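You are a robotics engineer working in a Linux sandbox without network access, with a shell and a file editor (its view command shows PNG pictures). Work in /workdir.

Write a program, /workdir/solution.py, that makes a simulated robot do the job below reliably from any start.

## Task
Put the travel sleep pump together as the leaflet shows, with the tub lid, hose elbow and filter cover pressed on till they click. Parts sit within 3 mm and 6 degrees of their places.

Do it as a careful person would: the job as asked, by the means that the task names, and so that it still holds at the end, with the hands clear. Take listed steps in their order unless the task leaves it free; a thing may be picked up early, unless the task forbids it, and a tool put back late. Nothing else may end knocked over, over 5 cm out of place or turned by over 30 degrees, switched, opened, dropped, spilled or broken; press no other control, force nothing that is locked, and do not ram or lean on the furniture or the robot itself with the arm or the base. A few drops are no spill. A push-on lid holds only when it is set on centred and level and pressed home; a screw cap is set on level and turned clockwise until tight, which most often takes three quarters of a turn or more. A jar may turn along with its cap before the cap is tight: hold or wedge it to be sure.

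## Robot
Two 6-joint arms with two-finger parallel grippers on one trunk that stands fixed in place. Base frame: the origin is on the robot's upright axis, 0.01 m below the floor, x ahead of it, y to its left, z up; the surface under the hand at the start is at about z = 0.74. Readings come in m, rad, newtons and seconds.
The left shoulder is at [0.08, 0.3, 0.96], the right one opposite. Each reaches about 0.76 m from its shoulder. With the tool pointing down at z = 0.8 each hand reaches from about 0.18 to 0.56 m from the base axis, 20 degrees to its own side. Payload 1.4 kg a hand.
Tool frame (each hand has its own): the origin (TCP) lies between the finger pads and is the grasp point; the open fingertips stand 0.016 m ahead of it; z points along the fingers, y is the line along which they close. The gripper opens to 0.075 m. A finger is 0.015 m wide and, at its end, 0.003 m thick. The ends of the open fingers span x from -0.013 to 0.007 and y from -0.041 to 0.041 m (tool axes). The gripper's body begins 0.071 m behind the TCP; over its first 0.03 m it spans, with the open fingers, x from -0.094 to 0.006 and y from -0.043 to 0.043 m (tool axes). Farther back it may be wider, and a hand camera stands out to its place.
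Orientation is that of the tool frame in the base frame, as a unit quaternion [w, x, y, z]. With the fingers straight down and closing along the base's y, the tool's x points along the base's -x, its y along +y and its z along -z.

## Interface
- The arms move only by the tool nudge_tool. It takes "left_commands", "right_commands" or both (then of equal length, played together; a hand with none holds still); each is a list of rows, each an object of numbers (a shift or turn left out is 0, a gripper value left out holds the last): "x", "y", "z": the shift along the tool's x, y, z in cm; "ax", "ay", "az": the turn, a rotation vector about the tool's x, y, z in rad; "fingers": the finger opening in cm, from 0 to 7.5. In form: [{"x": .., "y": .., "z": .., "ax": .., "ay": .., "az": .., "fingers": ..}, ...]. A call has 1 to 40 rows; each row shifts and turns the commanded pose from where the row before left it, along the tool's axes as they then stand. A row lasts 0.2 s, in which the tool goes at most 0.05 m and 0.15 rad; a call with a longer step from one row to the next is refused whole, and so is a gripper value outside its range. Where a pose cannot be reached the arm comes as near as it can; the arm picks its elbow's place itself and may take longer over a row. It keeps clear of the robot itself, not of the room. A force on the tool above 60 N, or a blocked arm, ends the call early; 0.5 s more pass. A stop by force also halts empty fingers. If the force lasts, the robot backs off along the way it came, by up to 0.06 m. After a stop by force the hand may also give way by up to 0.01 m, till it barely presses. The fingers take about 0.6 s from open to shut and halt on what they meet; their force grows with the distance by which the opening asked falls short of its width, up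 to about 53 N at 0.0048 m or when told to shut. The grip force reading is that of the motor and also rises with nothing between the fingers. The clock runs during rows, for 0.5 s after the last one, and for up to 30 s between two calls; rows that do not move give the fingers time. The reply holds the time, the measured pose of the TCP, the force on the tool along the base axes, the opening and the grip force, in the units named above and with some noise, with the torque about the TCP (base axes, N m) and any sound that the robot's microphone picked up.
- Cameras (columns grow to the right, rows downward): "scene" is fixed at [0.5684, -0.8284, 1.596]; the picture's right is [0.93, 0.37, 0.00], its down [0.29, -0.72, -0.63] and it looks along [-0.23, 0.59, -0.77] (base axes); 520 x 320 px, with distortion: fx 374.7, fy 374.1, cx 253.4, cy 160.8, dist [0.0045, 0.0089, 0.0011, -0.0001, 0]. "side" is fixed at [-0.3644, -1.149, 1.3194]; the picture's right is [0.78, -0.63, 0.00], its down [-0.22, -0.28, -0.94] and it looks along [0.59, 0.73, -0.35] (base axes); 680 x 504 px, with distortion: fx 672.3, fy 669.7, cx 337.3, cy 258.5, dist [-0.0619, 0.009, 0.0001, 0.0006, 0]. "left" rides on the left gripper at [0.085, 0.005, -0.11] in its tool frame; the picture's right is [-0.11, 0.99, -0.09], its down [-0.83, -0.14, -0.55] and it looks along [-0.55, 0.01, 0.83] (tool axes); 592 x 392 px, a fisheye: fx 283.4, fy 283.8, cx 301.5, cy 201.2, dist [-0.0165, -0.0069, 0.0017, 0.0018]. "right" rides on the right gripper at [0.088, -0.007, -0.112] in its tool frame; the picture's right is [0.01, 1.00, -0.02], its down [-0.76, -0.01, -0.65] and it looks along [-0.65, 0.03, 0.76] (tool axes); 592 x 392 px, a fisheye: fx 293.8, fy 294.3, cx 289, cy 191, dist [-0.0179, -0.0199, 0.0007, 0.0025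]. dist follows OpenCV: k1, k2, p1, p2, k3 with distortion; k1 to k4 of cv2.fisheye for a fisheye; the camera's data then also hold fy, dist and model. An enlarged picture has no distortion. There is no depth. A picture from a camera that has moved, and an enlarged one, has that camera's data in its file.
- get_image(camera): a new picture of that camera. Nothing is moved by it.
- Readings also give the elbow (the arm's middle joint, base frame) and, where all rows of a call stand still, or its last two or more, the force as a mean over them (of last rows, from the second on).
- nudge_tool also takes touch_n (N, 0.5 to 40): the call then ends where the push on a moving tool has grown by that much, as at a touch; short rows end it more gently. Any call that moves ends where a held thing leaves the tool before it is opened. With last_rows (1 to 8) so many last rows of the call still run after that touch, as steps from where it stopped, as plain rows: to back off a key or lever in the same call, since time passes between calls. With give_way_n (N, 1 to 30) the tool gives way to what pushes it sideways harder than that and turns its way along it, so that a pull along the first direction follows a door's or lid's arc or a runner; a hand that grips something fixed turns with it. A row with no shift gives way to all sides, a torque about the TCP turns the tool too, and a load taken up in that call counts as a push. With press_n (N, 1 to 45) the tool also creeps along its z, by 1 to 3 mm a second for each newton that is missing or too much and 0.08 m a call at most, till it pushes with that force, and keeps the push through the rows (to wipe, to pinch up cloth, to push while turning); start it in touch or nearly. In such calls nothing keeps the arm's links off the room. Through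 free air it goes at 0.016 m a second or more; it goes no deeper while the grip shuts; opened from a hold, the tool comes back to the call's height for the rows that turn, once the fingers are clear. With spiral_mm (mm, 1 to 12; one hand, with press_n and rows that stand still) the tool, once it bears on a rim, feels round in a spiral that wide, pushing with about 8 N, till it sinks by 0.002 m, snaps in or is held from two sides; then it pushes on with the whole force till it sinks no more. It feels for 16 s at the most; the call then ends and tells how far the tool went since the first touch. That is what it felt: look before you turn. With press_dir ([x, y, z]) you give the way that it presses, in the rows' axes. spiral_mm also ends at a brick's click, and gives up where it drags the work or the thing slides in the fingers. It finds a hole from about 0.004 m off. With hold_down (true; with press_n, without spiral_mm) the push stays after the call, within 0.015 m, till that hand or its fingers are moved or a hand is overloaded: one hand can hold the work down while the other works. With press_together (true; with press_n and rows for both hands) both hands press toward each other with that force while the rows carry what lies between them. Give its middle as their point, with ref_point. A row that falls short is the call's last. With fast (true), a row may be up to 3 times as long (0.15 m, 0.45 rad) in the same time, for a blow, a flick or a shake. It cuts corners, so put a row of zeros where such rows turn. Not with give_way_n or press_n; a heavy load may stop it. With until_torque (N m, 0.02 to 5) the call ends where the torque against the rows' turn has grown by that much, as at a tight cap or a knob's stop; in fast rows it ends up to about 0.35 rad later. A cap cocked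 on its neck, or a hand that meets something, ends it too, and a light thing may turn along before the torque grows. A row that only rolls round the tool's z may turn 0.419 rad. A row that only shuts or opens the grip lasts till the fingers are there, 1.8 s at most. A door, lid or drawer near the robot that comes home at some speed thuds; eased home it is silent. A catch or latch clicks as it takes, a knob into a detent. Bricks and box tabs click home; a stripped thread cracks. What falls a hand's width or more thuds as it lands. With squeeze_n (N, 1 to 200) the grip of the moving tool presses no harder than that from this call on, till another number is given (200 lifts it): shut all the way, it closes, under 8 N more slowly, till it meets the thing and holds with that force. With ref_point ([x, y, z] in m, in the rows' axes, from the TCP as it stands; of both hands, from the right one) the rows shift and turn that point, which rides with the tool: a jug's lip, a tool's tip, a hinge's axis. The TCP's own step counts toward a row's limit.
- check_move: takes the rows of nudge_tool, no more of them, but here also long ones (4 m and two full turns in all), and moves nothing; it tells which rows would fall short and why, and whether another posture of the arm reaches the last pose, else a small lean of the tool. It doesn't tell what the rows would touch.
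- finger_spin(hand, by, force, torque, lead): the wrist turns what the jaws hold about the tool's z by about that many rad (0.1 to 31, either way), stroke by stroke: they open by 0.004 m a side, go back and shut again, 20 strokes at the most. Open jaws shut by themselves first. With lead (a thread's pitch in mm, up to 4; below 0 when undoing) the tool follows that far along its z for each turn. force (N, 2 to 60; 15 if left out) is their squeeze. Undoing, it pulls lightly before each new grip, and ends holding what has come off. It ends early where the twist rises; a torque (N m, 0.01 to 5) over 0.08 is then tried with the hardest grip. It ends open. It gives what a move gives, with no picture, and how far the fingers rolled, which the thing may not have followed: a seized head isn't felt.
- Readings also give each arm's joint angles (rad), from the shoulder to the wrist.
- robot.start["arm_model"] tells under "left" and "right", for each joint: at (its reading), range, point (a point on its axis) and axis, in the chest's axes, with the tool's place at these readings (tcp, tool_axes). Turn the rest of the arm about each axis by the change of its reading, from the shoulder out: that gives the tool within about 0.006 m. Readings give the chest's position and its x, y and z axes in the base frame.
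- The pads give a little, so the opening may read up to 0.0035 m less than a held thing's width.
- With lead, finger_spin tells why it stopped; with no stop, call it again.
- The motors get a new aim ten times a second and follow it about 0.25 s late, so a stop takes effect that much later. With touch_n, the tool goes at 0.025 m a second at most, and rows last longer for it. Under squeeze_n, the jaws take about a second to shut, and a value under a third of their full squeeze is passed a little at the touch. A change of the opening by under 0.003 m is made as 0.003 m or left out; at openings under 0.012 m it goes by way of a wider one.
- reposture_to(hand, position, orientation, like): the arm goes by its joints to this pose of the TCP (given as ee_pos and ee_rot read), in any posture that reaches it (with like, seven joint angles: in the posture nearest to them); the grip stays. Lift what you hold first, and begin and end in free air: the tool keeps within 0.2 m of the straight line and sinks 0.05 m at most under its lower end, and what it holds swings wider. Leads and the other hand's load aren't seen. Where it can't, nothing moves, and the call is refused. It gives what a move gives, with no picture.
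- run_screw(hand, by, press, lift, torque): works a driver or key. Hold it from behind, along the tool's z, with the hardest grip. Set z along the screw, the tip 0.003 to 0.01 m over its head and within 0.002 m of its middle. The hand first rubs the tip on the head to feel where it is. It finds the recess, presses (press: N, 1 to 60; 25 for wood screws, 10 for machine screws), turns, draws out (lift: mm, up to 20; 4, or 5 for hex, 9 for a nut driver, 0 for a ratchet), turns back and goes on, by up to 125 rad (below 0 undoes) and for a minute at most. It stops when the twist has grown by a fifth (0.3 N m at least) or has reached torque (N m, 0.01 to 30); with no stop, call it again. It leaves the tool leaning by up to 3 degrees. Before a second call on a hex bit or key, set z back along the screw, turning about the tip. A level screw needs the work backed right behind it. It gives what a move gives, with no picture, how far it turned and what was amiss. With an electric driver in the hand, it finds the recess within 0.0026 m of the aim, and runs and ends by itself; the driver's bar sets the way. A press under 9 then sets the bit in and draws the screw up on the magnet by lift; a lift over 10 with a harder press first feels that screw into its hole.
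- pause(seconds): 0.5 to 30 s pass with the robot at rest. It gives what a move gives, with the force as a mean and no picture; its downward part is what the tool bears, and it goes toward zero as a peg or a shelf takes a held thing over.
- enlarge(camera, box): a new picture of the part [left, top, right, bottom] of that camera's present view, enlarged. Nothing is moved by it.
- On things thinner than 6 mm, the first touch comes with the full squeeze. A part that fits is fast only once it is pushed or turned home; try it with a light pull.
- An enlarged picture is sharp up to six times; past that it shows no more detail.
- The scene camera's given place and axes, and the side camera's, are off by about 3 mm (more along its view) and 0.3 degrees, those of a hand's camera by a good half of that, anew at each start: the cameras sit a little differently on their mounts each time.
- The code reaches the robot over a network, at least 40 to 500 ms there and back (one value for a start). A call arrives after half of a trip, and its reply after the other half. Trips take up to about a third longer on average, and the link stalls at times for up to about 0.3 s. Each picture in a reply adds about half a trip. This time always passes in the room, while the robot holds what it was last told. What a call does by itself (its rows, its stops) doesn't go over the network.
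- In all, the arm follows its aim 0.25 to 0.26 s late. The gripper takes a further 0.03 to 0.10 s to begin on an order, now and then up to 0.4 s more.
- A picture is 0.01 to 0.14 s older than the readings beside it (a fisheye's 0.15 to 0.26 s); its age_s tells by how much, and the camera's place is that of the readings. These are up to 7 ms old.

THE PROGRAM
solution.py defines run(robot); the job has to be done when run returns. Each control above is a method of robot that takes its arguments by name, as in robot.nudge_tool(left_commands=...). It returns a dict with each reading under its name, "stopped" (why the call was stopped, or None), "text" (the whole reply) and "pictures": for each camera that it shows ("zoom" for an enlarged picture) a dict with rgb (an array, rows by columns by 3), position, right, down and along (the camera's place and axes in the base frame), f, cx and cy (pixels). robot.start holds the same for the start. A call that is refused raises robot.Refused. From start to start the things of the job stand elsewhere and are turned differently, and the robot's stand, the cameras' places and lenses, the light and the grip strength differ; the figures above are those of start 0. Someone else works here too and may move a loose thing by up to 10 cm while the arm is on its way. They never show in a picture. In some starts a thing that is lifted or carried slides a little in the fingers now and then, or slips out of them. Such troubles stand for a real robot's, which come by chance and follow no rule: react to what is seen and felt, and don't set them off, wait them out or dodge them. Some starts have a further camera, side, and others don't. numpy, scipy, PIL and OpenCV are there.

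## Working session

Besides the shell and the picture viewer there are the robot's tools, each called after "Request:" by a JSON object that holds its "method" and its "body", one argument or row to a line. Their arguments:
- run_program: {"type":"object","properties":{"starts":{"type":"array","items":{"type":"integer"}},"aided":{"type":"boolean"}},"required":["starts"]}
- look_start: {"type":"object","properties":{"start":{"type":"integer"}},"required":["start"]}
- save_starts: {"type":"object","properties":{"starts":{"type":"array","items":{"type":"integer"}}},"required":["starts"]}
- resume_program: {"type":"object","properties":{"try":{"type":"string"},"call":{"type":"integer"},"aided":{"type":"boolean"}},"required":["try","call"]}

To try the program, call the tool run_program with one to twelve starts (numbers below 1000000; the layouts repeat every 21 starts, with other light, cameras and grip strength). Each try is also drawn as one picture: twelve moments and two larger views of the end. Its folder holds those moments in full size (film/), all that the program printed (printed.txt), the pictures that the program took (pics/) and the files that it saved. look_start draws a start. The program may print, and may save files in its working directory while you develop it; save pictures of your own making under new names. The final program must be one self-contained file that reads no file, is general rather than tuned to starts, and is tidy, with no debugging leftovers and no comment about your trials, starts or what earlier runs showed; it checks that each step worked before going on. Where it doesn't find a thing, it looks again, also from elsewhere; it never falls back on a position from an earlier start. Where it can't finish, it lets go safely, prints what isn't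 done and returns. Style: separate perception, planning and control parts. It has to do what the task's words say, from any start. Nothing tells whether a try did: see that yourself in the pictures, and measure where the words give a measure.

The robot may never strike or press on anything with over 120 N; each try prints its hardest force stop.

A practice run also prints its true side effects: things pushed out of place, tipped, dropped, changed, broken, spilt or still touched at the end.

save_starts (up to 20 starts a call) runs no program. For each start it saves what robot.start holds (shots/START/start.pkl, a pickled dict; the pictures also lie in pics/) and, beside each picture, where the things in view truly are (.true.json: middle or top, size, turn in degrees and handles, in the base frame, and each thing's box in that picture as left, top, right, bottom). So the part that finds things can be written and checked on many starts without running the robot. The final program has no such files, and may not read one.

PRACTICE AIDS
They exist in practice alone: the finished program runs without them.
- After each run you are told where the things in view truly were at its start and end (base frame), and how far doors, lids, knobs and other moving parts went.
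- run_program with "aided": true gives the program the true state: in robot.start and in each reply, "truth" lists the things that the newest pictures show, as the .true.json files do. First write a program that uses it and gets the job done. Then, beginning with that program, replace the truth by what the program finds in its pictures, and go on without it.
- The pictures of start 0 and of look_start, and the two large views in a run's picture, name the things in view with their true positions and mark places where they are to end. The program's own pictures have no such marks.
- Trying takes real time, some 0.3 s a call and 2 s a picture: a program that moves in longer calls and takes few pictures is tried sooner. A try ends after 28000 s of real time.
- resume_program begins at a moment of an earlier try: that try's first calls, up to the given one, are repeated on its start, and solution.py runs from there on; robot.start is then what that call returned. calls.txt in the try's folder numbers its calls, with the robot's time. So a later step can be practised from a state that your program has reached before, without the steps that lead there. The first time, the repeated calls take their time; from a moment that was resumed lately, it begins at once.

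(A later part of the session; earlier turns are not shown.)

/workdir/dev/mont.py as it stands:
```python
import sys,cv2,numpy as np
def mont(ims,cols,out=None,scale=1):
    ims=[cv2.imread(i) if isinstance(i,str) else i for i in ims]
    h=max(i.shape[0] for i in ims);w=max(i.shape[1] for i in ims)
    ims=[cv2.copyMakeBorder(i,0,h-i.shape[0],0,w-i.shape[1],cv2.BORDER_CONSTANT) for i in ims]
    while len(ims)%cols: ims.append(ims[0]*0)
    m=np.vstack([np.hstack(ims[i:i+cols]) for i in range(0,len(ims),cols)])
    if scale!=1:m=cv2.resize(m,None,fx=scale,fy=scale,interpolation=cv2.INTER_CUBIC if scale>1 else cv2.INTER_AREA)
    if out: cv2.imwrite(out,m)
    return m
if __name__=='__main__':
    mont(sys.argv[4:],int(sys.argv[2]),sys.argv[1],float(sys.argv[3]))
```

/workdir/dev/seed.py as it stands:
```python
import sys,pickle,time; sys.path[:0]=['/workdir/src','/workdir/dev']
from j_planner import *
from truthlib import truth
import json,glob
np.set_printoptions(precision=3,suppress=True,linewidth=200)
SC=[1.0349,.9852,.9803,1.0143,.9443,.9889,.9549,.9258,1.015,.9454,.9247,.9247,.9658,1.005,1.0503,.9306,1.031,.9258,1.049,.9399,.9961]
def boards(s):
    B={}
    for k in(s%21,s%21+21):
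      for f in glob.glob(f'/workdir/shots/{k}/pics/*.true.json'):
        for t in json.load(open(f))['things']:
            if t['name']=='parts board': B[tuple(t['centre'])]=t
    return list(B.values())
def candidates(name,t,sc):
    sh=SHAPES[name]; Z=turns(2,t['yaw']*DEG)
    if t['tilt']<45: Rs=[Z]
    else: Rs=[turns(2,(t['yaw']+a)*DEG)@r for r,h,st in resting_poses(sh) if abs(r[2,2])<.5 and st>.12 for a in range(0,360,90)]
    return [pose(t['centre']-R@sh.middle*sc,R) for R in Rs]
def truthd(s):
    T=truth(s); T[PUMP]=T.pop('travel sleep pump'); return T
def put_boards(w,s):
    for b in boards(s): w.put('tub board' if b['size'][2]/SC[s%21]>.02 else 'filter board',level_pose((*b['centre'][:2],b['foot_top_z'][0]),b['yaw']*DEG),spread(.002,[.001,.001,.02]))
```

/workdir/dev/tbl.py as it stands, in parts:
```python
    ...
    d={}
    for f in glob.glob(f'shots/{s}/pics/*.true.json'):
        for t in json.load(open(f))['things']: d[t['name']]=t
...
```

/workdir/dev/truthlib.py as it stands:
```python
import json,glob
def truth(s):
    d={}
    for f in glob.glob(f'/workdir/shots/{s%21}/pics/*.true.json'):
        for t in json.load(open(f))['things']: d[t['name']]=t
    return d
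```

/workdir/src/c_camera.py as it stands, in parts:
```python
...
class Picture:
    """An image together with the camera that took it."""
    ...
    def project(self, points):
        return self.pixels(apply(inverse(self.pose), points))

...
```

Request:
{"method": "run_program", "body": {
  "starts": [2,3,5,10],
  "aided": true
}}

```text
start 2: the program ran to its end; ended at 765 s after 518 calls; force stops 1, the hardest at 60 N; side effects: none; picture: runs/016_start2/film.png
truly, at the start (base frame, m): travel sleep pump middle [0.431, 0.038, 0.781], turned 163.0 degrees; water tub middle [0.418, -0.364, 0.773], turned 92.0 degrees; baffle middle [0.601, -0.248, 0.768], turned -30.0 degrees; tub seal middle [0.48, -0.215, 0.755], turned -81.0 degrees; pleated filter middle [0.449, 0.235, 0.758], turned -123.0 degrees; coarse filter middle [0.615, 0.285, 0.758], turned 160.0 degrees; tub lid middle [0.588, -0.316, 0.77], turned -74.0 degrees; hose elbow middle [0.458, 0.359, 0.756], turned 88.0 degrees; filter cover middle [0.586, 0.362, 0.76], turned 110.0 degrees; parts board middle [0.547, -0.281, 0.746], turned -92.0 degrees; parts board middle [0.537, 0.294, 0.744], turned -85.0 degrees
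truly, at the end (base frame, m): travel sleep pump middle [0.432, 0.038, 0.781], turned 163.0 degrees; water tub middle [0.369, 0.058, 0.78], turned 163.0 degrees; baffle middle [0.37, 0.058, 0.78], turned -17.0 degrees; tub seal middle [0.482, -0.215, 0.755], turned -81.0 degrees; pleated filter middle [0.449, 0.235, 0.758], turned -123.0 degrees; coarse filter middle [0.615, 0.285, 0.758], turned 160.0 degrees; tub lid middle [0.369, 0.058, 0.826], turned -17.0 degrees; hose elbow middle [0.366, 0.048, 0.849], turned 162.0 degrees; filter cover middle [0.586, 0.362, 0.76], turned 110.0 degrees; parts board middle [0.547, -0.281, 0.746], turned -92.0 degrees; parts board middle [0.537, 0.294, 0.744], turned -85.0 degrees; leaflet middle [0.799, 0.007, 0.868], turned -90.0 degrees
water tub 1 right w57.0 short 0.0 cost 2.1 tcp [ 0.     3.454 52.405] z [-0.    -2.795 -9.601]
  seat error water tub True [-0.2 0.2 -0.1|-0.1 -0.0 -0.1]
baffle 1 right w3.4 short 0.0 cost 1.8 tcp [-2.64   0.    43.042] z [ 3.023  0.    -9.532]
  seat error baffle True [-0.8 0.4 -0.2|0.8 0.3 0.1]
tub seal 1 right w57.0 short 3.0 cost 3.1 tcp [-0.    -6.889 21.373] z [ 0.     1.285 -9.917]
MISHAP the fingers closed to 30.2 mm on the tub seal
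tub seal 1 right w57.0 short 1.5 cost 2.9 tcp [-0.    -2.91  21.509] z [ 0.     0.533 -9.986]
MISHAP the fingers closed to 30.2 mm on the tub seal
tub seal 1 right w57.0 short 3.0 cost 3.1 tcp [-0.    -4.48  21.143] z [ 0.     1.835 -9.83 ]
MISHAP the fingers closed to 30.2 mm on the tub seal
tub seal 1 right w57.0 short 1.5 cost 2.9 tcp [-0.    -1.431 21.431] z [ 0.     0.374 -9.993]
MISHAP the fingers closed to 30.5 mm on the tub seal
tub lid 1 right w57.0 short 0.0 cost 2.2 tcp [-0.    -4.716 21.731] z [ 0.     3.022 -9.532]
  seat error tub lid True [-0.5 0.1 1.7|0.1 0.2 -0.3]
MISHAP stopped in row 2 (left hand): the force on the tool passed its limit at 60 N (the readings are from after the stop); the commanded pose is now the measured one
tub lid 1 left w57.0 short 0.0 cost 2.3 tcp [ 0.     1.296 23.517] z [ 0.     0.659 -9.978]
MISHAP no way is free for the left arm
tub lid 1 left w57.0 short 0.0 cost 2.3 tcp [-0.     1.098 20.884] z [-0.    -0.662 -9.978]
MISHAP the tub lid lies otherwise than was planned for
tub lid 1 left w57.0 short 0.0 cost 2.3 tcp [ 0.     0.5   24.288] z [ -0.     -0.057 -10.   ]
  seat error tub lid True [0.8 0.0 1.8|-0.1 0.2 0.3]
click False
  seat error tub lid True [-0.1 0.4 0.5|-0.0 0.1 0.5]
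hose elbow 2 left w46.7 short 0.0 cost 4.8 tcp [ 7.414 10.075 42.183] z [-6.466  0.    -7.628]
hose elbow 1 left w26.5 short 0.0 cost 1.6 tcp [ 0.268  1.001 34.292] z [ 0.119  0.444 -9.989]
  seat error hose elbow True [0.0 -0.4 2.2|-0.3 0.1 -0.0]
click False
  seat error hose elbow True [0.6 -0.2 1.1|-0.1 -0.1 -0.1]

start 3: the program ran to its end; ended at 474 s after 324 calls; force stops 0; side effects: none; picture: runs/016_start3/film.png
truly, at the start (base frame, m): travel sleep pump middle [0.429, -0.042, 0.768], turned 176.0 degrees; water tub middle [0.408, 0.198, 0.759], turned 93.0 degrees; baffle middle [0.595, 0.247, 0.754], turned -8.0 degrees; tub seal middle [0.509, 0.292, 0.741], turned 68.0 degrees; pleated filter middle [0.502, -0.341, 0.744], turned -13.0 degrees; coarse filter middle [0.604, -0.253, 0.744], turned 94.0 degrees; tub lid middle [0.587, 0.155, 0.756], turned 70.0 degrees; hose elbow middle [0.651, -0.368, 0.741], turned -30.0 degrees; filter cover middle [0.49, -0.237, 0.746], turned -101.0 degrees; parts board middle [0.546, 0.229, 0.731], turned -108.0 degrees
truly, at the end (base frame, m): travel sleep pump middle [0.429, -0.042, 0.768], turned 176.0 degrees; water tub middle [0.362, -0.037, 0.767], turned -4.0 degrees; baffle middle [0.362, -0.037, 0.766], turned -4.0 degrees; tub seal middle [0.511, 0.291, 0.741], turned 67.0 degrees; pleated filter middle [0.502, -0.341, 0.744], turned -13.0 degrees; coarse filter middle [0.604, -0.253, 0.744], turned 94.0 degrees; tub lid middle [0.362, -0.037, 0.814], turned -4.0 degrees; hose elbow middle [0.655, -0.371, 0.741], turned 9.0 degrees; filter cover middle [0.49, -0.237, 0.746], turned -101.0 degrees; parts board middle [0.593, -0.279, 0.729], turned -87.0 degrees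; parts board middle [0.546, 0.229, 0.731], turned -108.0 degrees; leaflet middle [0.826, 0.007, 0.853], turned -79.0 degrees
water tub 1 left w58.9 short 0.0 cost 1.9 tcp [ 0.     5.233 59.474] z [-0.    -2.135 -9.769]
  seat error water tub True [0.3 0.3 -0.2|0.0 -0.3 0.2]
baffle 1 left w3.6 short 0.0 cost 1.7 tcp [-2.536  0.    36.835] z [ 3.275  0.    -9.449]
  seat error baffle True [-0.1 -0.2 0.1|-0.7 -0.0 -0.2]
tub seal 1 left w58.9 short 3.0 cost 3.1 tcp [-0.    -4.303 20.759] z [-0.    -0.875 -9.962]
MISHAP the fingers closed to 26.9 mm on the tub seal
tub seal 1 left w58.9 short 3.0 cost 3.0 tcp [ 0.     1.398 21.156] z [ -0.     -0.048 -10.   ]
MISHAP the fingers closed to 26.9 mm on the tub seal
tub seal 1 left w58.9 short 3.0 cost 3.1 tcp [ 0.     5.497 20.621] z [ -0.     -0.072 -10.   ]
MISHAP the fingers closed to 26.9 mm on the tub seal
tub seal 1 left w58.9 short 1.5 cost 2.9 tcp [ 0.     3.668 21.802] z [  0.     0.03 -10.  ]
MISHAP the fingers closed to 26.9 mm on the tub seal
tub lid 1 left w58.9 short 0.0 cost 2.2 tcp [ 0.     2.613 21.185] z [-0.    -3.766 -9.264]
  seat error tub lid True [-0.5 0.1 1.7|-0.1 0.4 0.0]
click False
  seat error tub lid True [-0.7 0.5 0.5|0.3 0.1 0.1]
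hose elbow 2 right w22.4 short 0.0 cost 5.4 tcp [ 8.307 22.137 31.507] z [-8.045  5.94  -0.   ]
MISHAP no way is free for the right arm

start 5: the program ran to its end; ended at 580 s after 283 calls; force stops 0; side effects: none; picture: runs/016_start5/film.png
truly, at the start (base frame, m): travel sleep pump middle [0.447, 0.105, 0.775], turned 88.0 degrees; water tub middle [0.703, 0.343, 0.766], turned -176.0 degrees; baffle middle [0.534, 0.311, 0.762], turned 144.0 degrees; tub seal middle [0.643, 0.241, 0.749], turned 78.0 degrees; pleated filter middle [0.543, -0.194, 0.751], turned -33.0 degrees; coarse filter middle [0.418, -0.332, 0.751], turned -164.0 degrees; tub lid middle [0.571, 0.381, 0.763], turned 69.0 degrees; hose elbow middle [0.541, -0.325, 0.749], turned -59.0 degrees; filter cover middle [0.421, -0.278, 0.753], turned -75.0 degrees; parts board middle [0.466, -0.242, 0.737], turned 83.0 degrees
truly, at the end (base frame, m): travel sleep pump middle [0.447, 0.105, 0.775], turned 88.0 degrees; water tub middle [0.703, 0.343, 0.766], turned -176.0 degrees; baffle middle [0.479, 0.173, 0.746], turned 87.0 degrees; tub seal middle [0.644, 0.243, 0.749], turned 78.0 degrees; pleated filter middle [0.543, -0.194, 0.751], turned -33.0 degrees; coarse filter middle [0.418, -0.332, 0.751], turned -164.0 degrees; tub lid middle [0.453, 0.17, 0.768], turned 89.0 degrees; hose elbow middle [0.492, -0.256, 0.749], turned -59.0 degrees; filter cover middle [0.421, -0.278, 0.753], turned -75.0 degrees; parts board middle [0.466, -0.242, 0.737], turned 83.0 degrees; leaflet middle [0.773, -0.056, 0.861], turned -97.0 degrees
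water tub 1 left w3.0 short 0.0 cost 3.2 tcp [  8.454 -53.915  51.851] z [-6.331  0.    -7.74 ]
MISHAP the water tub lies otherwise than was planned for
water tub 1 left w3.0 short 0.0 cost 3.0 tcp [10.242 53.859 49.248] z [-4.976  0.    -8.674]
MISHAP the water tub is not where it was
water tub 1 left w3.0 short 0.0 cost 3.0 tcp [  7.724 -53.859  49.34 ] z [-5.48   0.    -8.365]
MISHAP the water tub is not where it was
water tub 1 left w3.0 short 0.0 cost 3.0 tcp [ 8.546 53.859 49.334] z [-4.761  0.    -8.794]
MISHAP the water tub is not where it was
baffle 1 left w3.5 short 0.0 cost 1.5 tcp [ 2.071  0.    36.778] z [-2.043  0.    -9.789]
  seat error baffle True [-1.4 -0.3 -2.2|0.6 2.9 -0.3]
tub seal 1 left w57.3 short 0.0 cost 3.2 tcp [ 0.    18.016 19.987] z [-0.    -4.373 -8.993]
MISHAP the fingers closed to 27.6 mm on the tub seal
tub seal 1 left w57.3 short 0.0 cost 3.1 tcp [ 0.    25.023 18.408] z [-0.    -4.659 -8.848]
MISHAP the fingers closed to 27.6 mm on the tub seal
tub seal 1 left w57.3 short 0.0 cost 3.2 tcp [ 0.    28.594 19.818] z [-0.    -4.195 -9.078]
MISHAP the fingers closed to 27.6 mm on the tub seal
tub seal 1 left w57.3 short 0.0 cost 3.1 tcp [ 0.    21.585 18.502] z [-0.    -4.575 -8.892]
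MISHAP the fingers closed to 27.6 mm on the tub seal
tub lid 1 left w57.3 short 0.0 cost 2.1 tcp [-0.     0.839 20.046] z [-0.    -2.795 -9.602]
  seat error tub lid False [-0.2 1.5 0.3|0.3 0.1 -0.3]
click False
  seat error tub lid False [-0.2 1.5 0.3|0.3 0.1 -0.3]
hose elbow 2 right w47.0 short 0.0 cost 3.9 tcp [ 9.61  10.137 31.895] z [-9.881  0.     1.538]
MISHAP the hose elbow is not where it was
hose elbow 2 right w47.0 short 0.0 cost 4.2 tcp [10.796 10.137 23.377] z [-8.824  0.     4.704]
MISHAP the hose elbow is not where it was
hose elbow 2 right w47.0 short 0.0 cost 3.9 tcp [10.372 10.137 30.543] z [-9.924  0.     1.23 ]
MISHAP the hose elbow is not where it was
hose elbow 2 right w47.0 short 0.0 cost 4.1 tcp [ 9.785 10.137 20.732] z [-8.865  0.     4.627]
MISHAP the hose elbow is not where it was

start 10: the program ran to its end; ended at 385 s after 318 calls; force stops 0; side effects: none; picture: runs/016_start10/film.png
truly, at the start (base frame, m): travel sleep pump middle [0.453, -0.012, 0.764], turned 140.0 degrees; water tub middle [0.357, -0.358, 0.754], turned 105.0 degrees; baffle middle [0.498, 0.151, 0.751], turned 101.0 degrees; tub seal middle [0.628, 0.121, 0.739], turned 74.0 degrees; pleated filter middle [0.563, -0.245, 0.742], turned -90.0 degrees; coarse filter middle [0.391, -0.281, 0.742], turned -67.0 degrees; tub lid middle [0.528, 0.245, 0.752], turned -61.0 degrees; hose elbow middle [0.62, -0.243, 0.737], turned 21.0 degrees; filter cover middle [0.452, -0.332, 0.743], turned -42.0 degrees; parts board middle [0.491, -0.282, 0.729], turned 90.0 degrees
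truly, at the end (base frame, m): travel sleep pump middle [0.453, -0.012, 0.764], turned 140.0 degrees; water tub middle [0.407, 0.028, 0.763], turned 140.0 degrees; baffle middle [0.407, 0.028, 0.762], turned 140.0 degrees; tub seal middle [0.407, 0.028, 0.791], turned 139.0 degrees; pleated filter middle [0.563, -0.245, 0.742], turned -90.0 degrees; coarse filter middle [0.391, -0.281, 0.742], turned -67.0 degrees; tub lid middle [0.407, 0.028, 0.806], turned 140.0 degrees; hose elbow middle [0.62, -0.243, 0.737], turned 21.0 degrees; filter cover middle [0.452, -0.332, 0.743], turned -42.0 degrees; parts board middle [0.491, -0.282, 0.729], turned 90.0 degrees; parts board middle [0.585, 0.179, 0.73], turned 74.0 degrees; leaflet middle [0.797, -0.135, 0.853], turned -104.0 degrees
water tub 1 right w2.8 short 0.0 cost 2.1 tcp [25.524 21.603 45.42 ] z [-0.    -1.197 -9.928]
  seat error water tub True [0.6 0.1 -0.0|-0.1 -0.0 0.1]
baffle 1 left w3.3 short 0.0 cost 1.7 tcp [ 4.552  0.    40.543] z [-3.012  0.    -9.536]
MISHAP the fingers did not get to the baffle
baffle 1 left w3.3 short 11.0 cost 1.7 tcp [ 4.526  0.    37.378] z [-2.639  0.    -9.645]
  seat error baffle True [-0.4 0.8 1.3|-0.1 -0.6 0.2]
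tub seal 1 left w6.5 short 3.0 cost 4.6 tcp [-23.708  29.313  19.639] z [-0.    -4.085 -9.127]
  seat error tub seal True [0.6 1.5 2.3|0.6 0.5 -0.3]
tub lid 1 left w53.9 short 0.0 cost 2.7 tcp [-0.    -2.357 26.261] z [ 0.     0.455 -9.99 ]
  seat error tub lid True [0.6 -0.4 1.8|0.2 -0.1 0.2]
click False
  seat error tub lid True [0.5 -0.5 0.5|-0.0 0.1 0.1]
no route hose elbow
```

```bash
cd /workdir; cat runs/016_start*/trace.txt | grep "^t" | sed -E 's/^.* o[0-9.]+ (seat\[[^]]*\])?//' | sed -E 's/[0-9.]+/N/g' | sort | uniq -c | sort -rn | head; grep -n "push_down" runs/016_start10/trace.txt | cut -c1-150;  grep -n "push_down" runs/016_start2/trace.txt | cut -c1-150
```

```text
    844 
    148  stops so far: N, the hardest at N N
      2  left hand out of reach, approached as far as the arm can: row N (row N: the arm would meet the robot's body; short by N m and N rad)
      2  heard: snap stops so far: N, the hardest at N N
      2  heard: snap
      1  stops so far: N, the hardest at N N stopped in row N (left hand): the force on the tool passed its limit at N N (the readings are from after the stop); the commanded pose is now the measured one
314:t366 l push_down<push z103.0 e(-0 -1 3) F(4 -3 6) o41.0 
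315:t367 l push_down<push z101.0 e(1 -2 5) F(-3 2 9) o41.0  heard: snap
316:t368 l push_down<push z100.3 e(2 -3 9) F(1 -1 14) o41.0 
317:t370 l push_down<push z99.5 e(4 -5 12) F(-2 0 18) o41.0 
318:t371 l push_down<push z98.2 e(5 -6 15) F(-0 1 24) o41.0 
319:t372 l push_down<push z95.8 e(5 -6 17) F(-1 -0 28) o41.0 
320:t373 l push_down<push z92.9 e(6 -7 18) F(0 0 28) o41.0 
321:t374 l push_down<push z91.3 e(7 -8 20) F(-1 1 34) o41.0 
322:t376 l push_down<push z90.5 e(9 -10 23) F(0 -2 40) o41.0 
323:t377 l push_down<push z89.9 e(11 -11 27) F(6 -4 45) o41.0 
301:t425 l push_down<push z102.1 e(-24 -3 -3) F(-4 -3 6) o41.0 
302:t426 l push_down<push z101.5 e(-21 -4 0) F(-6 -4 10) o41.0 
303:t427 l push_down<push z100.8 e(-18 -5 3) F(-10 -5 16) o41.0 
304:t428 l push_down<push z100.0 e(-16 -6 6) F(-13 -9 20) o40.8 
305:t429 l push_down<push z99.3 e(-14 -6 9) F(-16 -11 24) o40.8 
306:t430 l push_down<push z96.9 e(-12 -5 10) F(-20 -13 27) o40.7 
307:t431 l push_down<push z94.7 e(-10 -6 11) F(-21 -15 28) o40.7 
308:t432 l push_down<push z94.1 e(-8 -5 14) F(-25 -13 31) o40.6 
309:t433 l push_down<push z93.8 e(-5 -3 17) F(-27 -17 37) o40.7 
310:t434 l push_down<push z93.0 e(-3 -4 19) F(-31 -20 43) o40.7 
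311:t436 l push_down<push z100.7 e(2 -11 30) F(-8 -5 14) o41.0  stops so far: 1, the hardest at 60 N stopped in row 2 (left hand): the force on the to
312:t436 l rest<push_down z102.4 e(-0 -1 2) F(-2 -4 5) o41.0  stops so far: 1, the hardest at 60 N
313:t437 r rest<push_down z190.6 e(0 0 0) F(1 0 -1) o63.3  stops so far: 1, the hardest at 60 N
393:t568 l push_down<push z108.7 e(1 -2 3) F(3 -4 6) o39.3  stops so far: 1, the hardest at 60 N
394:t570 l push_down<push z107.6 e(2 -3 5) F(-0 -0 9) o39.3  stops so far: 1, the hardest at 60 N
395:t570 l push_down<push z106.0 e(3 -4 7) F(-3 2 12) o39.3  heard: snap stops so far: 1, the hardest at 60 N
396:t572 l push_down<push z105.2 e(5 -4 10) F(2 -2 20) o39.3  stops so far: 1, the hardest at 60 N
397:t573 l push_down<push z104.1 e(6 -5 13) F(0 -0 24) o39.3  stops so far: 1, the hardest at 60 N
398:t574 l push_down<push z102.1 e(6 -5 14) F(-1 -1 26) o39.3  stops so far: 1, the hardest at 60 N
399:t575 l push_down<push z100.2 e(7 -6 16) F(2 -2 29) o39.3  stops so far: 1, the hardest at 60 N
400:t576 l push_down<push z98.4 e(8 -8 17) F(2 -1 33) o39.3  stops so far: 1, the hardest at 60 N
401:t577 l push_down<push z97.5 e(10 -9 20) F(3 -2 39) o39.3  stops so far: 1, the hardest at 60 N
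402:t578 l push_down<push z96.5 e(11 -11 22) F(-0 -1 44) o39.3  stops so far: 1, the hardest at 60 N
403:t579 l push_down<push z96.0 e(13 -12 25) F(-2 1 51) o39.3  stops so far: 1, the hardest at 60 N
531:t747 l push_down<push z153.9 e(-0 -1 3) F(2 -2 6) o0.0  stops so far: 1, the hardest at 60 N
532:t748 l push_down<push z153.0 e(1 -1 5) F(-4 3 9) o0.0  stops so far: 1, the hardest at 60 N
533:t749 l push_down<push z152.3 e(2 -2 8) F(-2 1 14) o0.0  stops so far: 1, the hardest at 60 N
534:t750 l push_down<push z151.6 e(4 -3 11) F(-0 0 21) o0.0  stops so far: 1, the hardest at 60 N
535:t751 l push_down<push z149.5 e(3 -3 13) F(1 -0 25) o0.0  stops so far: 1, the hardest at 60 N
536:t752 l push_down<push z146.7 e(4 -4 14) F(-1 0 27) o0.0  stops so far: 1, the hardest at 60 N
537:t753 l push_down<push z144.6 e(4 -4 15) F(1 -2 30) o0.0  stops so far: 1, the hardest at 60 N
538:t754 l push_down<push z143.3 e(7 -5 17) F(-1 1 34) o0.0  heard: snap stops so far: 1, the hardest at 60 N
539:t755 l push_down<push z143.0 e(8 -7 21) F(2 -1 40) o0.0  stops so far: 1, the hardest at 60 N
540:t756 l push_down<push z142.2 e(9 -8 23) F(0 -0 45) o0.0  stops so far: 1, the hardest at 60 N
```

```bash
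cd /workdir && grep -n -B4 -A2 "out of reach" runs/016_start*/trace.txt | cut -d/ -f2- | sed 's/trace.txt//' | cut -c5-230; grep -n "snap" runs/016_start3/trace.txt | cut -c1-120; grep -n "fit\|##" runs/016_start5/trace.txt | sed -n '1,28p' | cut -c1-110
```

```text
start2/-171-## MISHAP the fingers closed to 30.2 mm on the tub seal
start2/-172-t217 r set_fingers<run z35.1 e(-0 -0 0) F(-1 -0 2) o74.5 
start2/-173-t219 r rise<run z75.0 e(0 -1 -0) F(-1 -0 -3) o74.5 
start2/-174-## tub seal 1 right w57.0 short 1.5 cost 2.9 tcp [-0.    -2.91  21.509] z [ 0.     0.533 -9.986]
start2/:175:t229 l travel<stand_by z238.5 e(4 3 15) F(0 1 2) o75.0  left hand out of reach, approached as far as the arm can: row 6 (row 6: the arm would meet the robot's body; short by 0.007 m and 0.052 rad)
start2/-176-t230 r set_fingers<pick z75.0 e(0 -1 -0) F(-0 -1 -2) o74.5 
start2/-177-t231 r travel<pick z81.8 e(1 -1 2) F(-5 -2 -0) o74.5 

start2/-188-## MISHAP the fingers closed to 30.2 mm on the tub seal
start2/-189-t246 r set_fingers<run z35.4 e(1 -0 0) F(-0 0 1) o74.9 
start2/-190-t248 r rise<run z73.8 e(1 1 -2) F(3 1 -1) o74.9 
start2/-191-## tub seal 1 right w57.0 short 3.0 cost 3.1 tcp [-0.    -4.48  21.143] z [ 0.     1.835 -9.83 ]
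start2/:192:t258 l travel<stand_by z240.8 e(-16 25 -9) F(-1 -1 -3) o75.0  left hand out of reach, approached as far as the arm can: row 8 (row 8: the arm would meet the robot's body; short by 0.001 m and 0.052 rad)
start2/-193-t260 r set_fingers<pick z73.8 e(1 1 -2) F(2 1 -2) o74.9 
start2/-194-t261 r travel<pick z78.6 e(-1 -1 -1) F(6 1 -0) o74.9 
306:t400 r push_down<push z108.2 e(4 4 10) F(1 -0 21) o40.2  heard: snap
3:  fit1 scene pump sup 0.85 shown 0.60 [5.3 3.4 2.4|0.2 -0.3 0.4] 
4:  fit2 side pump sup 0.71 shown 0.42 [1.6 -3.2 -8.0|-0.2 -0.1 -0.2] 
6:  fit3 left pump sup 0.85 shown 0.80 [2.4 -3.7 10.1|-2.0 -0.4 0.9] 
8:  fit4 left pump sup 0.87 shown 0.65 [3.7 -5.2 0.2|-0.5 -0.7 0.2] 
10:  fit5 left pump sup 0.83 shown 0.67 [-0.2 -0.2 0.2|-0.1 0.1 0.1] 
14:  fit6 right pump sup 0.90 shown 0.66 [0.0 6.5 5.6|1.4 -0.3 -0.6] 
16:  fit7 right pump sup 0.71 shown 0.52 [2.2 -2.6 -2.4|-0.4 -0.3 -0.2] 
18:  fit8 right pump sup 0.84 shown 0.65 [0.2 1.5 0.0|0.2 -0.2 0.1] 
21:  fit9 right hose elbow sup 0.88 shown 0.83 [0.0 -0.0 0.1|-0.2 -0.0 0.0] 
25:## water tub 1 left w3.0 short 0.0 cost 3.2 tcp [  8.454 -53.915  51.851] z [-6.331  0.    -7.74 ]
29:  fit10 left water tub sup 0.54 shown 0.74 [-9.4 4.5 14.9|0.9 -8.7 0.0] 
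30:## MISHAP the water tub lies otherwise than was planned for
33:## water tub 1 left w3.0 short 0.0 cost 3.0 tcp [10.242 53.859 49.248] z [-4.976  0.    -8.674]
37:  fit11 left water tub sup 0.38 shown 0.70 [-7.6 1.6 9.4|0.1 -3.5 0.3] REJECT
38:## MISHAP the water tub is not where it was
41:## water tub 1 left w3.0 short 0.0 cost 3.0 tcp [  7.724 -53.859  49.34 ] z [-5.48   0.    -8.365]
45:  fit12 left water tub sup 0.50 shown 0.75 [-2.5 2.6 2.1|0.2 -0.8 0.3] 
52:  fit13 left water tub sup 0.44 shown 0.74 [1.6 0.7 -3.0|-0.3 -0.5 -0.4] REJECT
53:## MISHAP the water tub is not where it was
56:## water tub 1 left w3.0 short 0.0 cost 3.0 tcp [ 8.546 53.859 49.334] z [-4.761  0.    -8.794]
60:  fit14 left water tub sup 0.71 shown 0.72 [9.8 -1.4 -13.0|-0.9 9.6 -0.4] REJECT
61:## MISHAP the water tub is not where it was
64:## baffle 1 left w3.5 short 0.0 cost 1.5 tcp [ 2.071  0.    36.778] z [-2.043  0.    -9.789]
68:  fit15 left baffle sup 0.86 shown 1.00 [-0.7 4.7 -3.3|0.1 0.4 -0.1] 
71:  fit16 left baffle sup 0.82 shown 1.00 [0.2 0.7 -0.6|-0.0 0.0 0.2] 
76:  fit17 left baffle sup 0.87 shown 0.69 [0.7 -0.4 0.2|0.2 -0.1 0.0] 
78:  fit18 left pump sup 0.84 shown 0.55 [0.8 -0.2 0.3|0.0 0.0 -0.1] 
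79:  fit19 right pump sup 0.82 shown 0.58 [-2.2 -0.1 1.6|0.2 0.2 0.0] 
```

```bash
cd /workdir && grep -n "elbow" runs/016_start5/trace.txt | cut -c1-100 | head -14; grep -n "elbow" runs/016_start3/trace.txt | cut -c1-100 | head; python dev/mont.py view/a.png 3 0.8 runs/016_start5/ov/{10,14,15}.jpg; python -c "
import sys; sys.path.insert(0,'dev')
from truthlib import *
for s in range(21): print(s,{n.split()[-1]+n[0]:t['tilt'] for n,t in truth(s).items() if t['tilt']>1})"
```

```text
20:hose elbow [0.32, 0.39, 0.31, 0.88, 0.25, 0.41, 0.36, 0.43]
21:  fit9 right hose elbow sup 0.88 shown 0.83 [0.0 -0.0 0.1|-0.2 -0.0 0.0] 
282:## hose elbow 2 right w47.0 short 0.0 cost 3.9 tcp [ 9.61  10.137 31.895] z [-9.881  0.     1.53
286:  fit59 right hose elbow sup 0.14 shown 0.82 [10.6 -9.6 3.3|0.8 0.5 -6.2] REJECT
287:  fit60 scene hose elbow sup 0.10 shown 0.82 [7.1 -8.6 1.3|0.4 0.3 -2.9] REJECT
288:## MISHAP the hose elbow is not where it was
291:## hose elbow 2 right w47.0 short 0.0 cost 4.2 tcp [10.796 10.137 23.377] z [-8.824  0.     4.70
295:  fit61 right hose elbow sup 0.16 shown 0.79 [5.4 -12.6 1.5|-2.4 3.8 -14.8] REJECT
296:  fit62 scene hose elbow sup 0.19 shown 0.37 [-10.6 1.2 0.2|-1.0 1.1 21.0] REJECT
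297:## MISHAP the hose elbow is not where it was
300:## hose elbow 2 right w47.0 short 0.0 cost 3.9 tcp [10.372 10.137 30.543] z [-9.924  0.     1.23
304:  fit63 right hose elbow sup 0.18 shown 0.80 [4.5 -11.2 13.1|2.4 -1.3 -9.4] REJECT
305:  fit64 scene hose elbow sup 0.13 shown 0.83 [2.0 -12.7 0.1|1.0 2.7 -18.3] REJECT
306:## MISHAP the hose elbow is not where it was
20:hose elbow [0.32, 0.2, 0.28, 0.88, 0.24, 0.21, 0.47, 0.36]
21:  fit9 right hose elbow sup 0.88 shown 0.73 [-0.1 0.1 0.1|0.0 0.0 -0.0] 
324:## hose elbow 2 right w22.4 short 0.0 cost 5.4 tcp [ 8.307 22.137 31.507] z [-8.045  5.94  -0.  
327:  fit90 right hose elbow sup 0.89 shown 0.78 [4.1 1.6 -0.3|-0.4 -0.1 0.1] 
328:  fit91 scene hose elbow sup 0.70 shown 0.52 [-4.7 -1.5 -1.9|0.2 0.1 0.4] 
331:  fit92 right hose elbow sup 0.87 shown 0.78 [1.1 0.4 0.1|-0.0 -0.0 -0.1] 
332:  fit93 scene hose elbow sup 0.79 shown 0.52 [-1.4 -0.6 -0.2|-0.0 0.2 0.1] 
341:  fit94 right hose elbow sup 0.79 shown 0.77 [-0.2 0.0 -0.1|-0.0 0.2 0.1] 
342:  fit95 scene hose elbow sup 0.73 shown 0.48 [-2.3 -0.7 -0.3|-0.2 -0.0 0.2] 
0 {'sealt': 4, 'elbowh': 90}
1 {'tubw': 7, 'elbowh': 90, 'coverf': 11}
2 {'elbowh': 90}
3 {'elbowh': 90}
4 {'elbowh': 90}
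5 {'elbowh': 90}
6 {'lidt': 4, 'elbowh': 90}
7 {'elbowh': 90}
8 {'elbowh': 90}
9 {'tubw': 10, 'filterc': 90, 'elbowh': 90}
10 {'tubw': 6, 'elbowh': 90}
11 {'elbowh': 90, 'coverf': 8}
12 {'elbowh': 90}
13 {'elbowh': 90}
14 {'elbowh': 90}
15 {'elbowh': 90}
16 {'elbowh': 90}
17 {'elbowh': 74}
18 {'lidt': 3, 'elbowh': 90}
19 {'elbowh': 90}
20 {'elbowh': 90}
```

View /workdir/view/a.png

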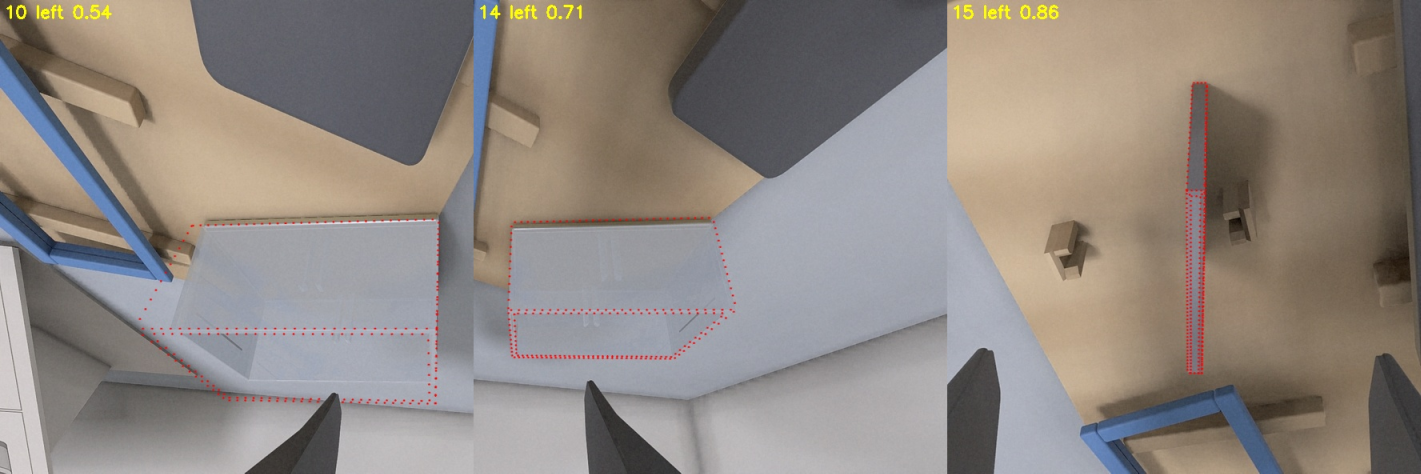

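```bash
cd /workdir
cat > dev/col1.py <<'E'
from seed import *
D={}
for s in range(40):
    for f in glob.glob(f'shots/{s}/pics/*.true.json'):
        if 'side' in f: continue
        im=cv2.imread(f.replace('.true.json','.png'))[...,::-1].astype(np.float32); t=np.log(im+8)
        lab=np.dstack([t.mean(2),t[...,0]-t[...,2],t[...,1]-(t[...,0]+t[...,2])/2])
        J=json.load(open(f.replace('.true',''))); J['rgb']=im; pic=Picture(J)
        g=np.mgrid[.28:.65:.01,-.5:.4:.01].reshape(2,-1).T; px=pic.project(np.insert(g,2,.73,1)).astype(int); px=px[((px>=0)&(px<pic.size)).all(1)]
        v=lab[px[:,1],px[:,0]]; ref=np.percentile(v[:,0],60); D.setdefault('table',[]).append(np.median(v[v[:,0]>ref-.2],0)-[ref,0,0])
        for th in json.load(open(f))['things']:
            l,tp,r,b=th['box']
            if l<=0 or tp<=0 or r>=im.shape[1]-1 or b>=im.shape[0]-1: continue
            B=lab[int(tp):int(b)+1,int(l):int(r)+1].reshape(-1,3); c=lab[int(round((tp+b)/2)),int(round((l+r)/2))]
            n=th['name']
            if 'seal' in n: c=B[np.argsort(B[:,1])[len(B)//12]]
            if 'board' in n: c=B[np.argsort(-B[:,1])[len(B)//7]]
            if 'lid' in n: c=B[np.argsort(B[:,0])[len(B)//5]]
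            D.setdefault(n,[]).append(c-[ref,0,0])
np.set_printoptions(precision=2)
for n,v in D.items(): v=np.array(v); print(n[:14].ljust(14),len(v),*[np.percentile(v[:,i],[4,20,50,80,96]) for i in range(3)])
E
python dev/col1.py
```

```text
Traceback (most recent call last):
  File "/workdir/dev/col1.py", line 12, in <module>
    l,tp,r,b=th['box']
             ~~^^^^^^^
KeyError: 'box'
```

```bash
cd /workdir && python -c "
import json; J=json.load(open('shots/0/pics/'+__import__('os').listdir('shots/0/pics')[0].split('_')[0]+'_left.true.json')); print(J['things'][0])"; sed -i "s/th\['box'\]/next(v for k,v in th.items() if 'box' in k)/" dev/col1.py; python dev/col1.py
```

```text
{'name': 'travel sleep pump', 'centre': [0.428, -0.25, 0.788], 'size': [0.221, 0.141, 0.097], 'yaw': -9.0, 'tilt': 0, 'foot_top_z': [0.74, 0.837], 'box': [-11, 160, 77, 267]}Traceback (most recent call last):
  File "/workdir/dev/col1.py", line 12, in <module>
    l,tp,r,b=next(v for k,v in th.items() if 'box' in k)
             ~~~~^^^^^^^^^^^^^^^^^^^^^^^^^^^^^^^^^^^^^^^
StopIteration
```

```bash
cd /workdir && sed -i "s/next(v for k,v in th.items() if 'box' in k)/th.get('box',[0,0,0,0])/" dev/col1.py; python dev/col1.py; python dev/mont.py view/a.png 5 0.6 shots/{0,1,2,3,4,5,6,7,8,9,10,11,12,13,14,15,16,17,18,19,20,27,33,36,39}/pics/*_scene.png
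```

```text
table          120 [0.   0.01 0.02 0.05 0.08] [-0.13 -0.07 -0.01  0.04  0.12] [-0.04 -0.01  0.02  0.05  0.08]
travel sleep p 109 [-1.22 -0.52 -0.17  0.16  0.34] [-0.08 -0.02  0.03  0.1   0.19] [-0.06 -0.02  0.02  0.05  0.08]
water tub      98 [-0.87 -0.26 -0.09  0.04  0.51] [-0.1  -0.05  0.02  0.1   0.17] [-0.05 -0.01  0.02  0.06  0.09]
baffle         93 [-0.9  -0.64 -0.5  -0.38 -0.23] [-0.02  0.06  0.13  0.23  0.35] [-0.04 -0.02  0.02  0.05  0.08]
tub seal       102 [-1.13 -0.77 -0.49 -0.31 -0.21] [-0.86 -0.69 -0.55 -0.39 -0.24] [-0.07 -0.01  0.04  0.09  0.14]
pleated filter 99 [-0.73 -0.53 -0.3  -0.03  0.31] [0.03 0.11 0.19 0.26 0.38] [-0.04  0.    0.03  0.06  0.09]
coarse filter  90 [-1.2  -1.01 -0.83 -0.44 -0.29] [-0.31 -0.23 -0.15 -0.05  0.05] [0.14 0.18 0.24 0.29 0.34]
tub lid        98 [-1.29 -1.18 -0.99 -0.85 -0.66] [-0.07  0.    0.1   0.32  0.6 ] [-0.06 -0.02  0.02  0.06  0.12]
hose elbow     90 [-0.34 -0.08  0.15  0.29  0.41] [-0.02  0.04  0.1   0.16  0.23] [-0.05 -0.01  0.02  0.05  0.08]
filter cover   99 [-1.3  -1.14 -0.97 -0.78 -0.63] [-0.12 -0.05  0.02  0.11  0.21] [-0.06 -0.04  0.    0.04  0.06]
parts board    130 [-0.67 -0.44 -0.24 -0.1   0.02] [0.34 0.42 0.51 0.63 0.76] [0.01 0.04 0.08 0.13 0.17]
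```

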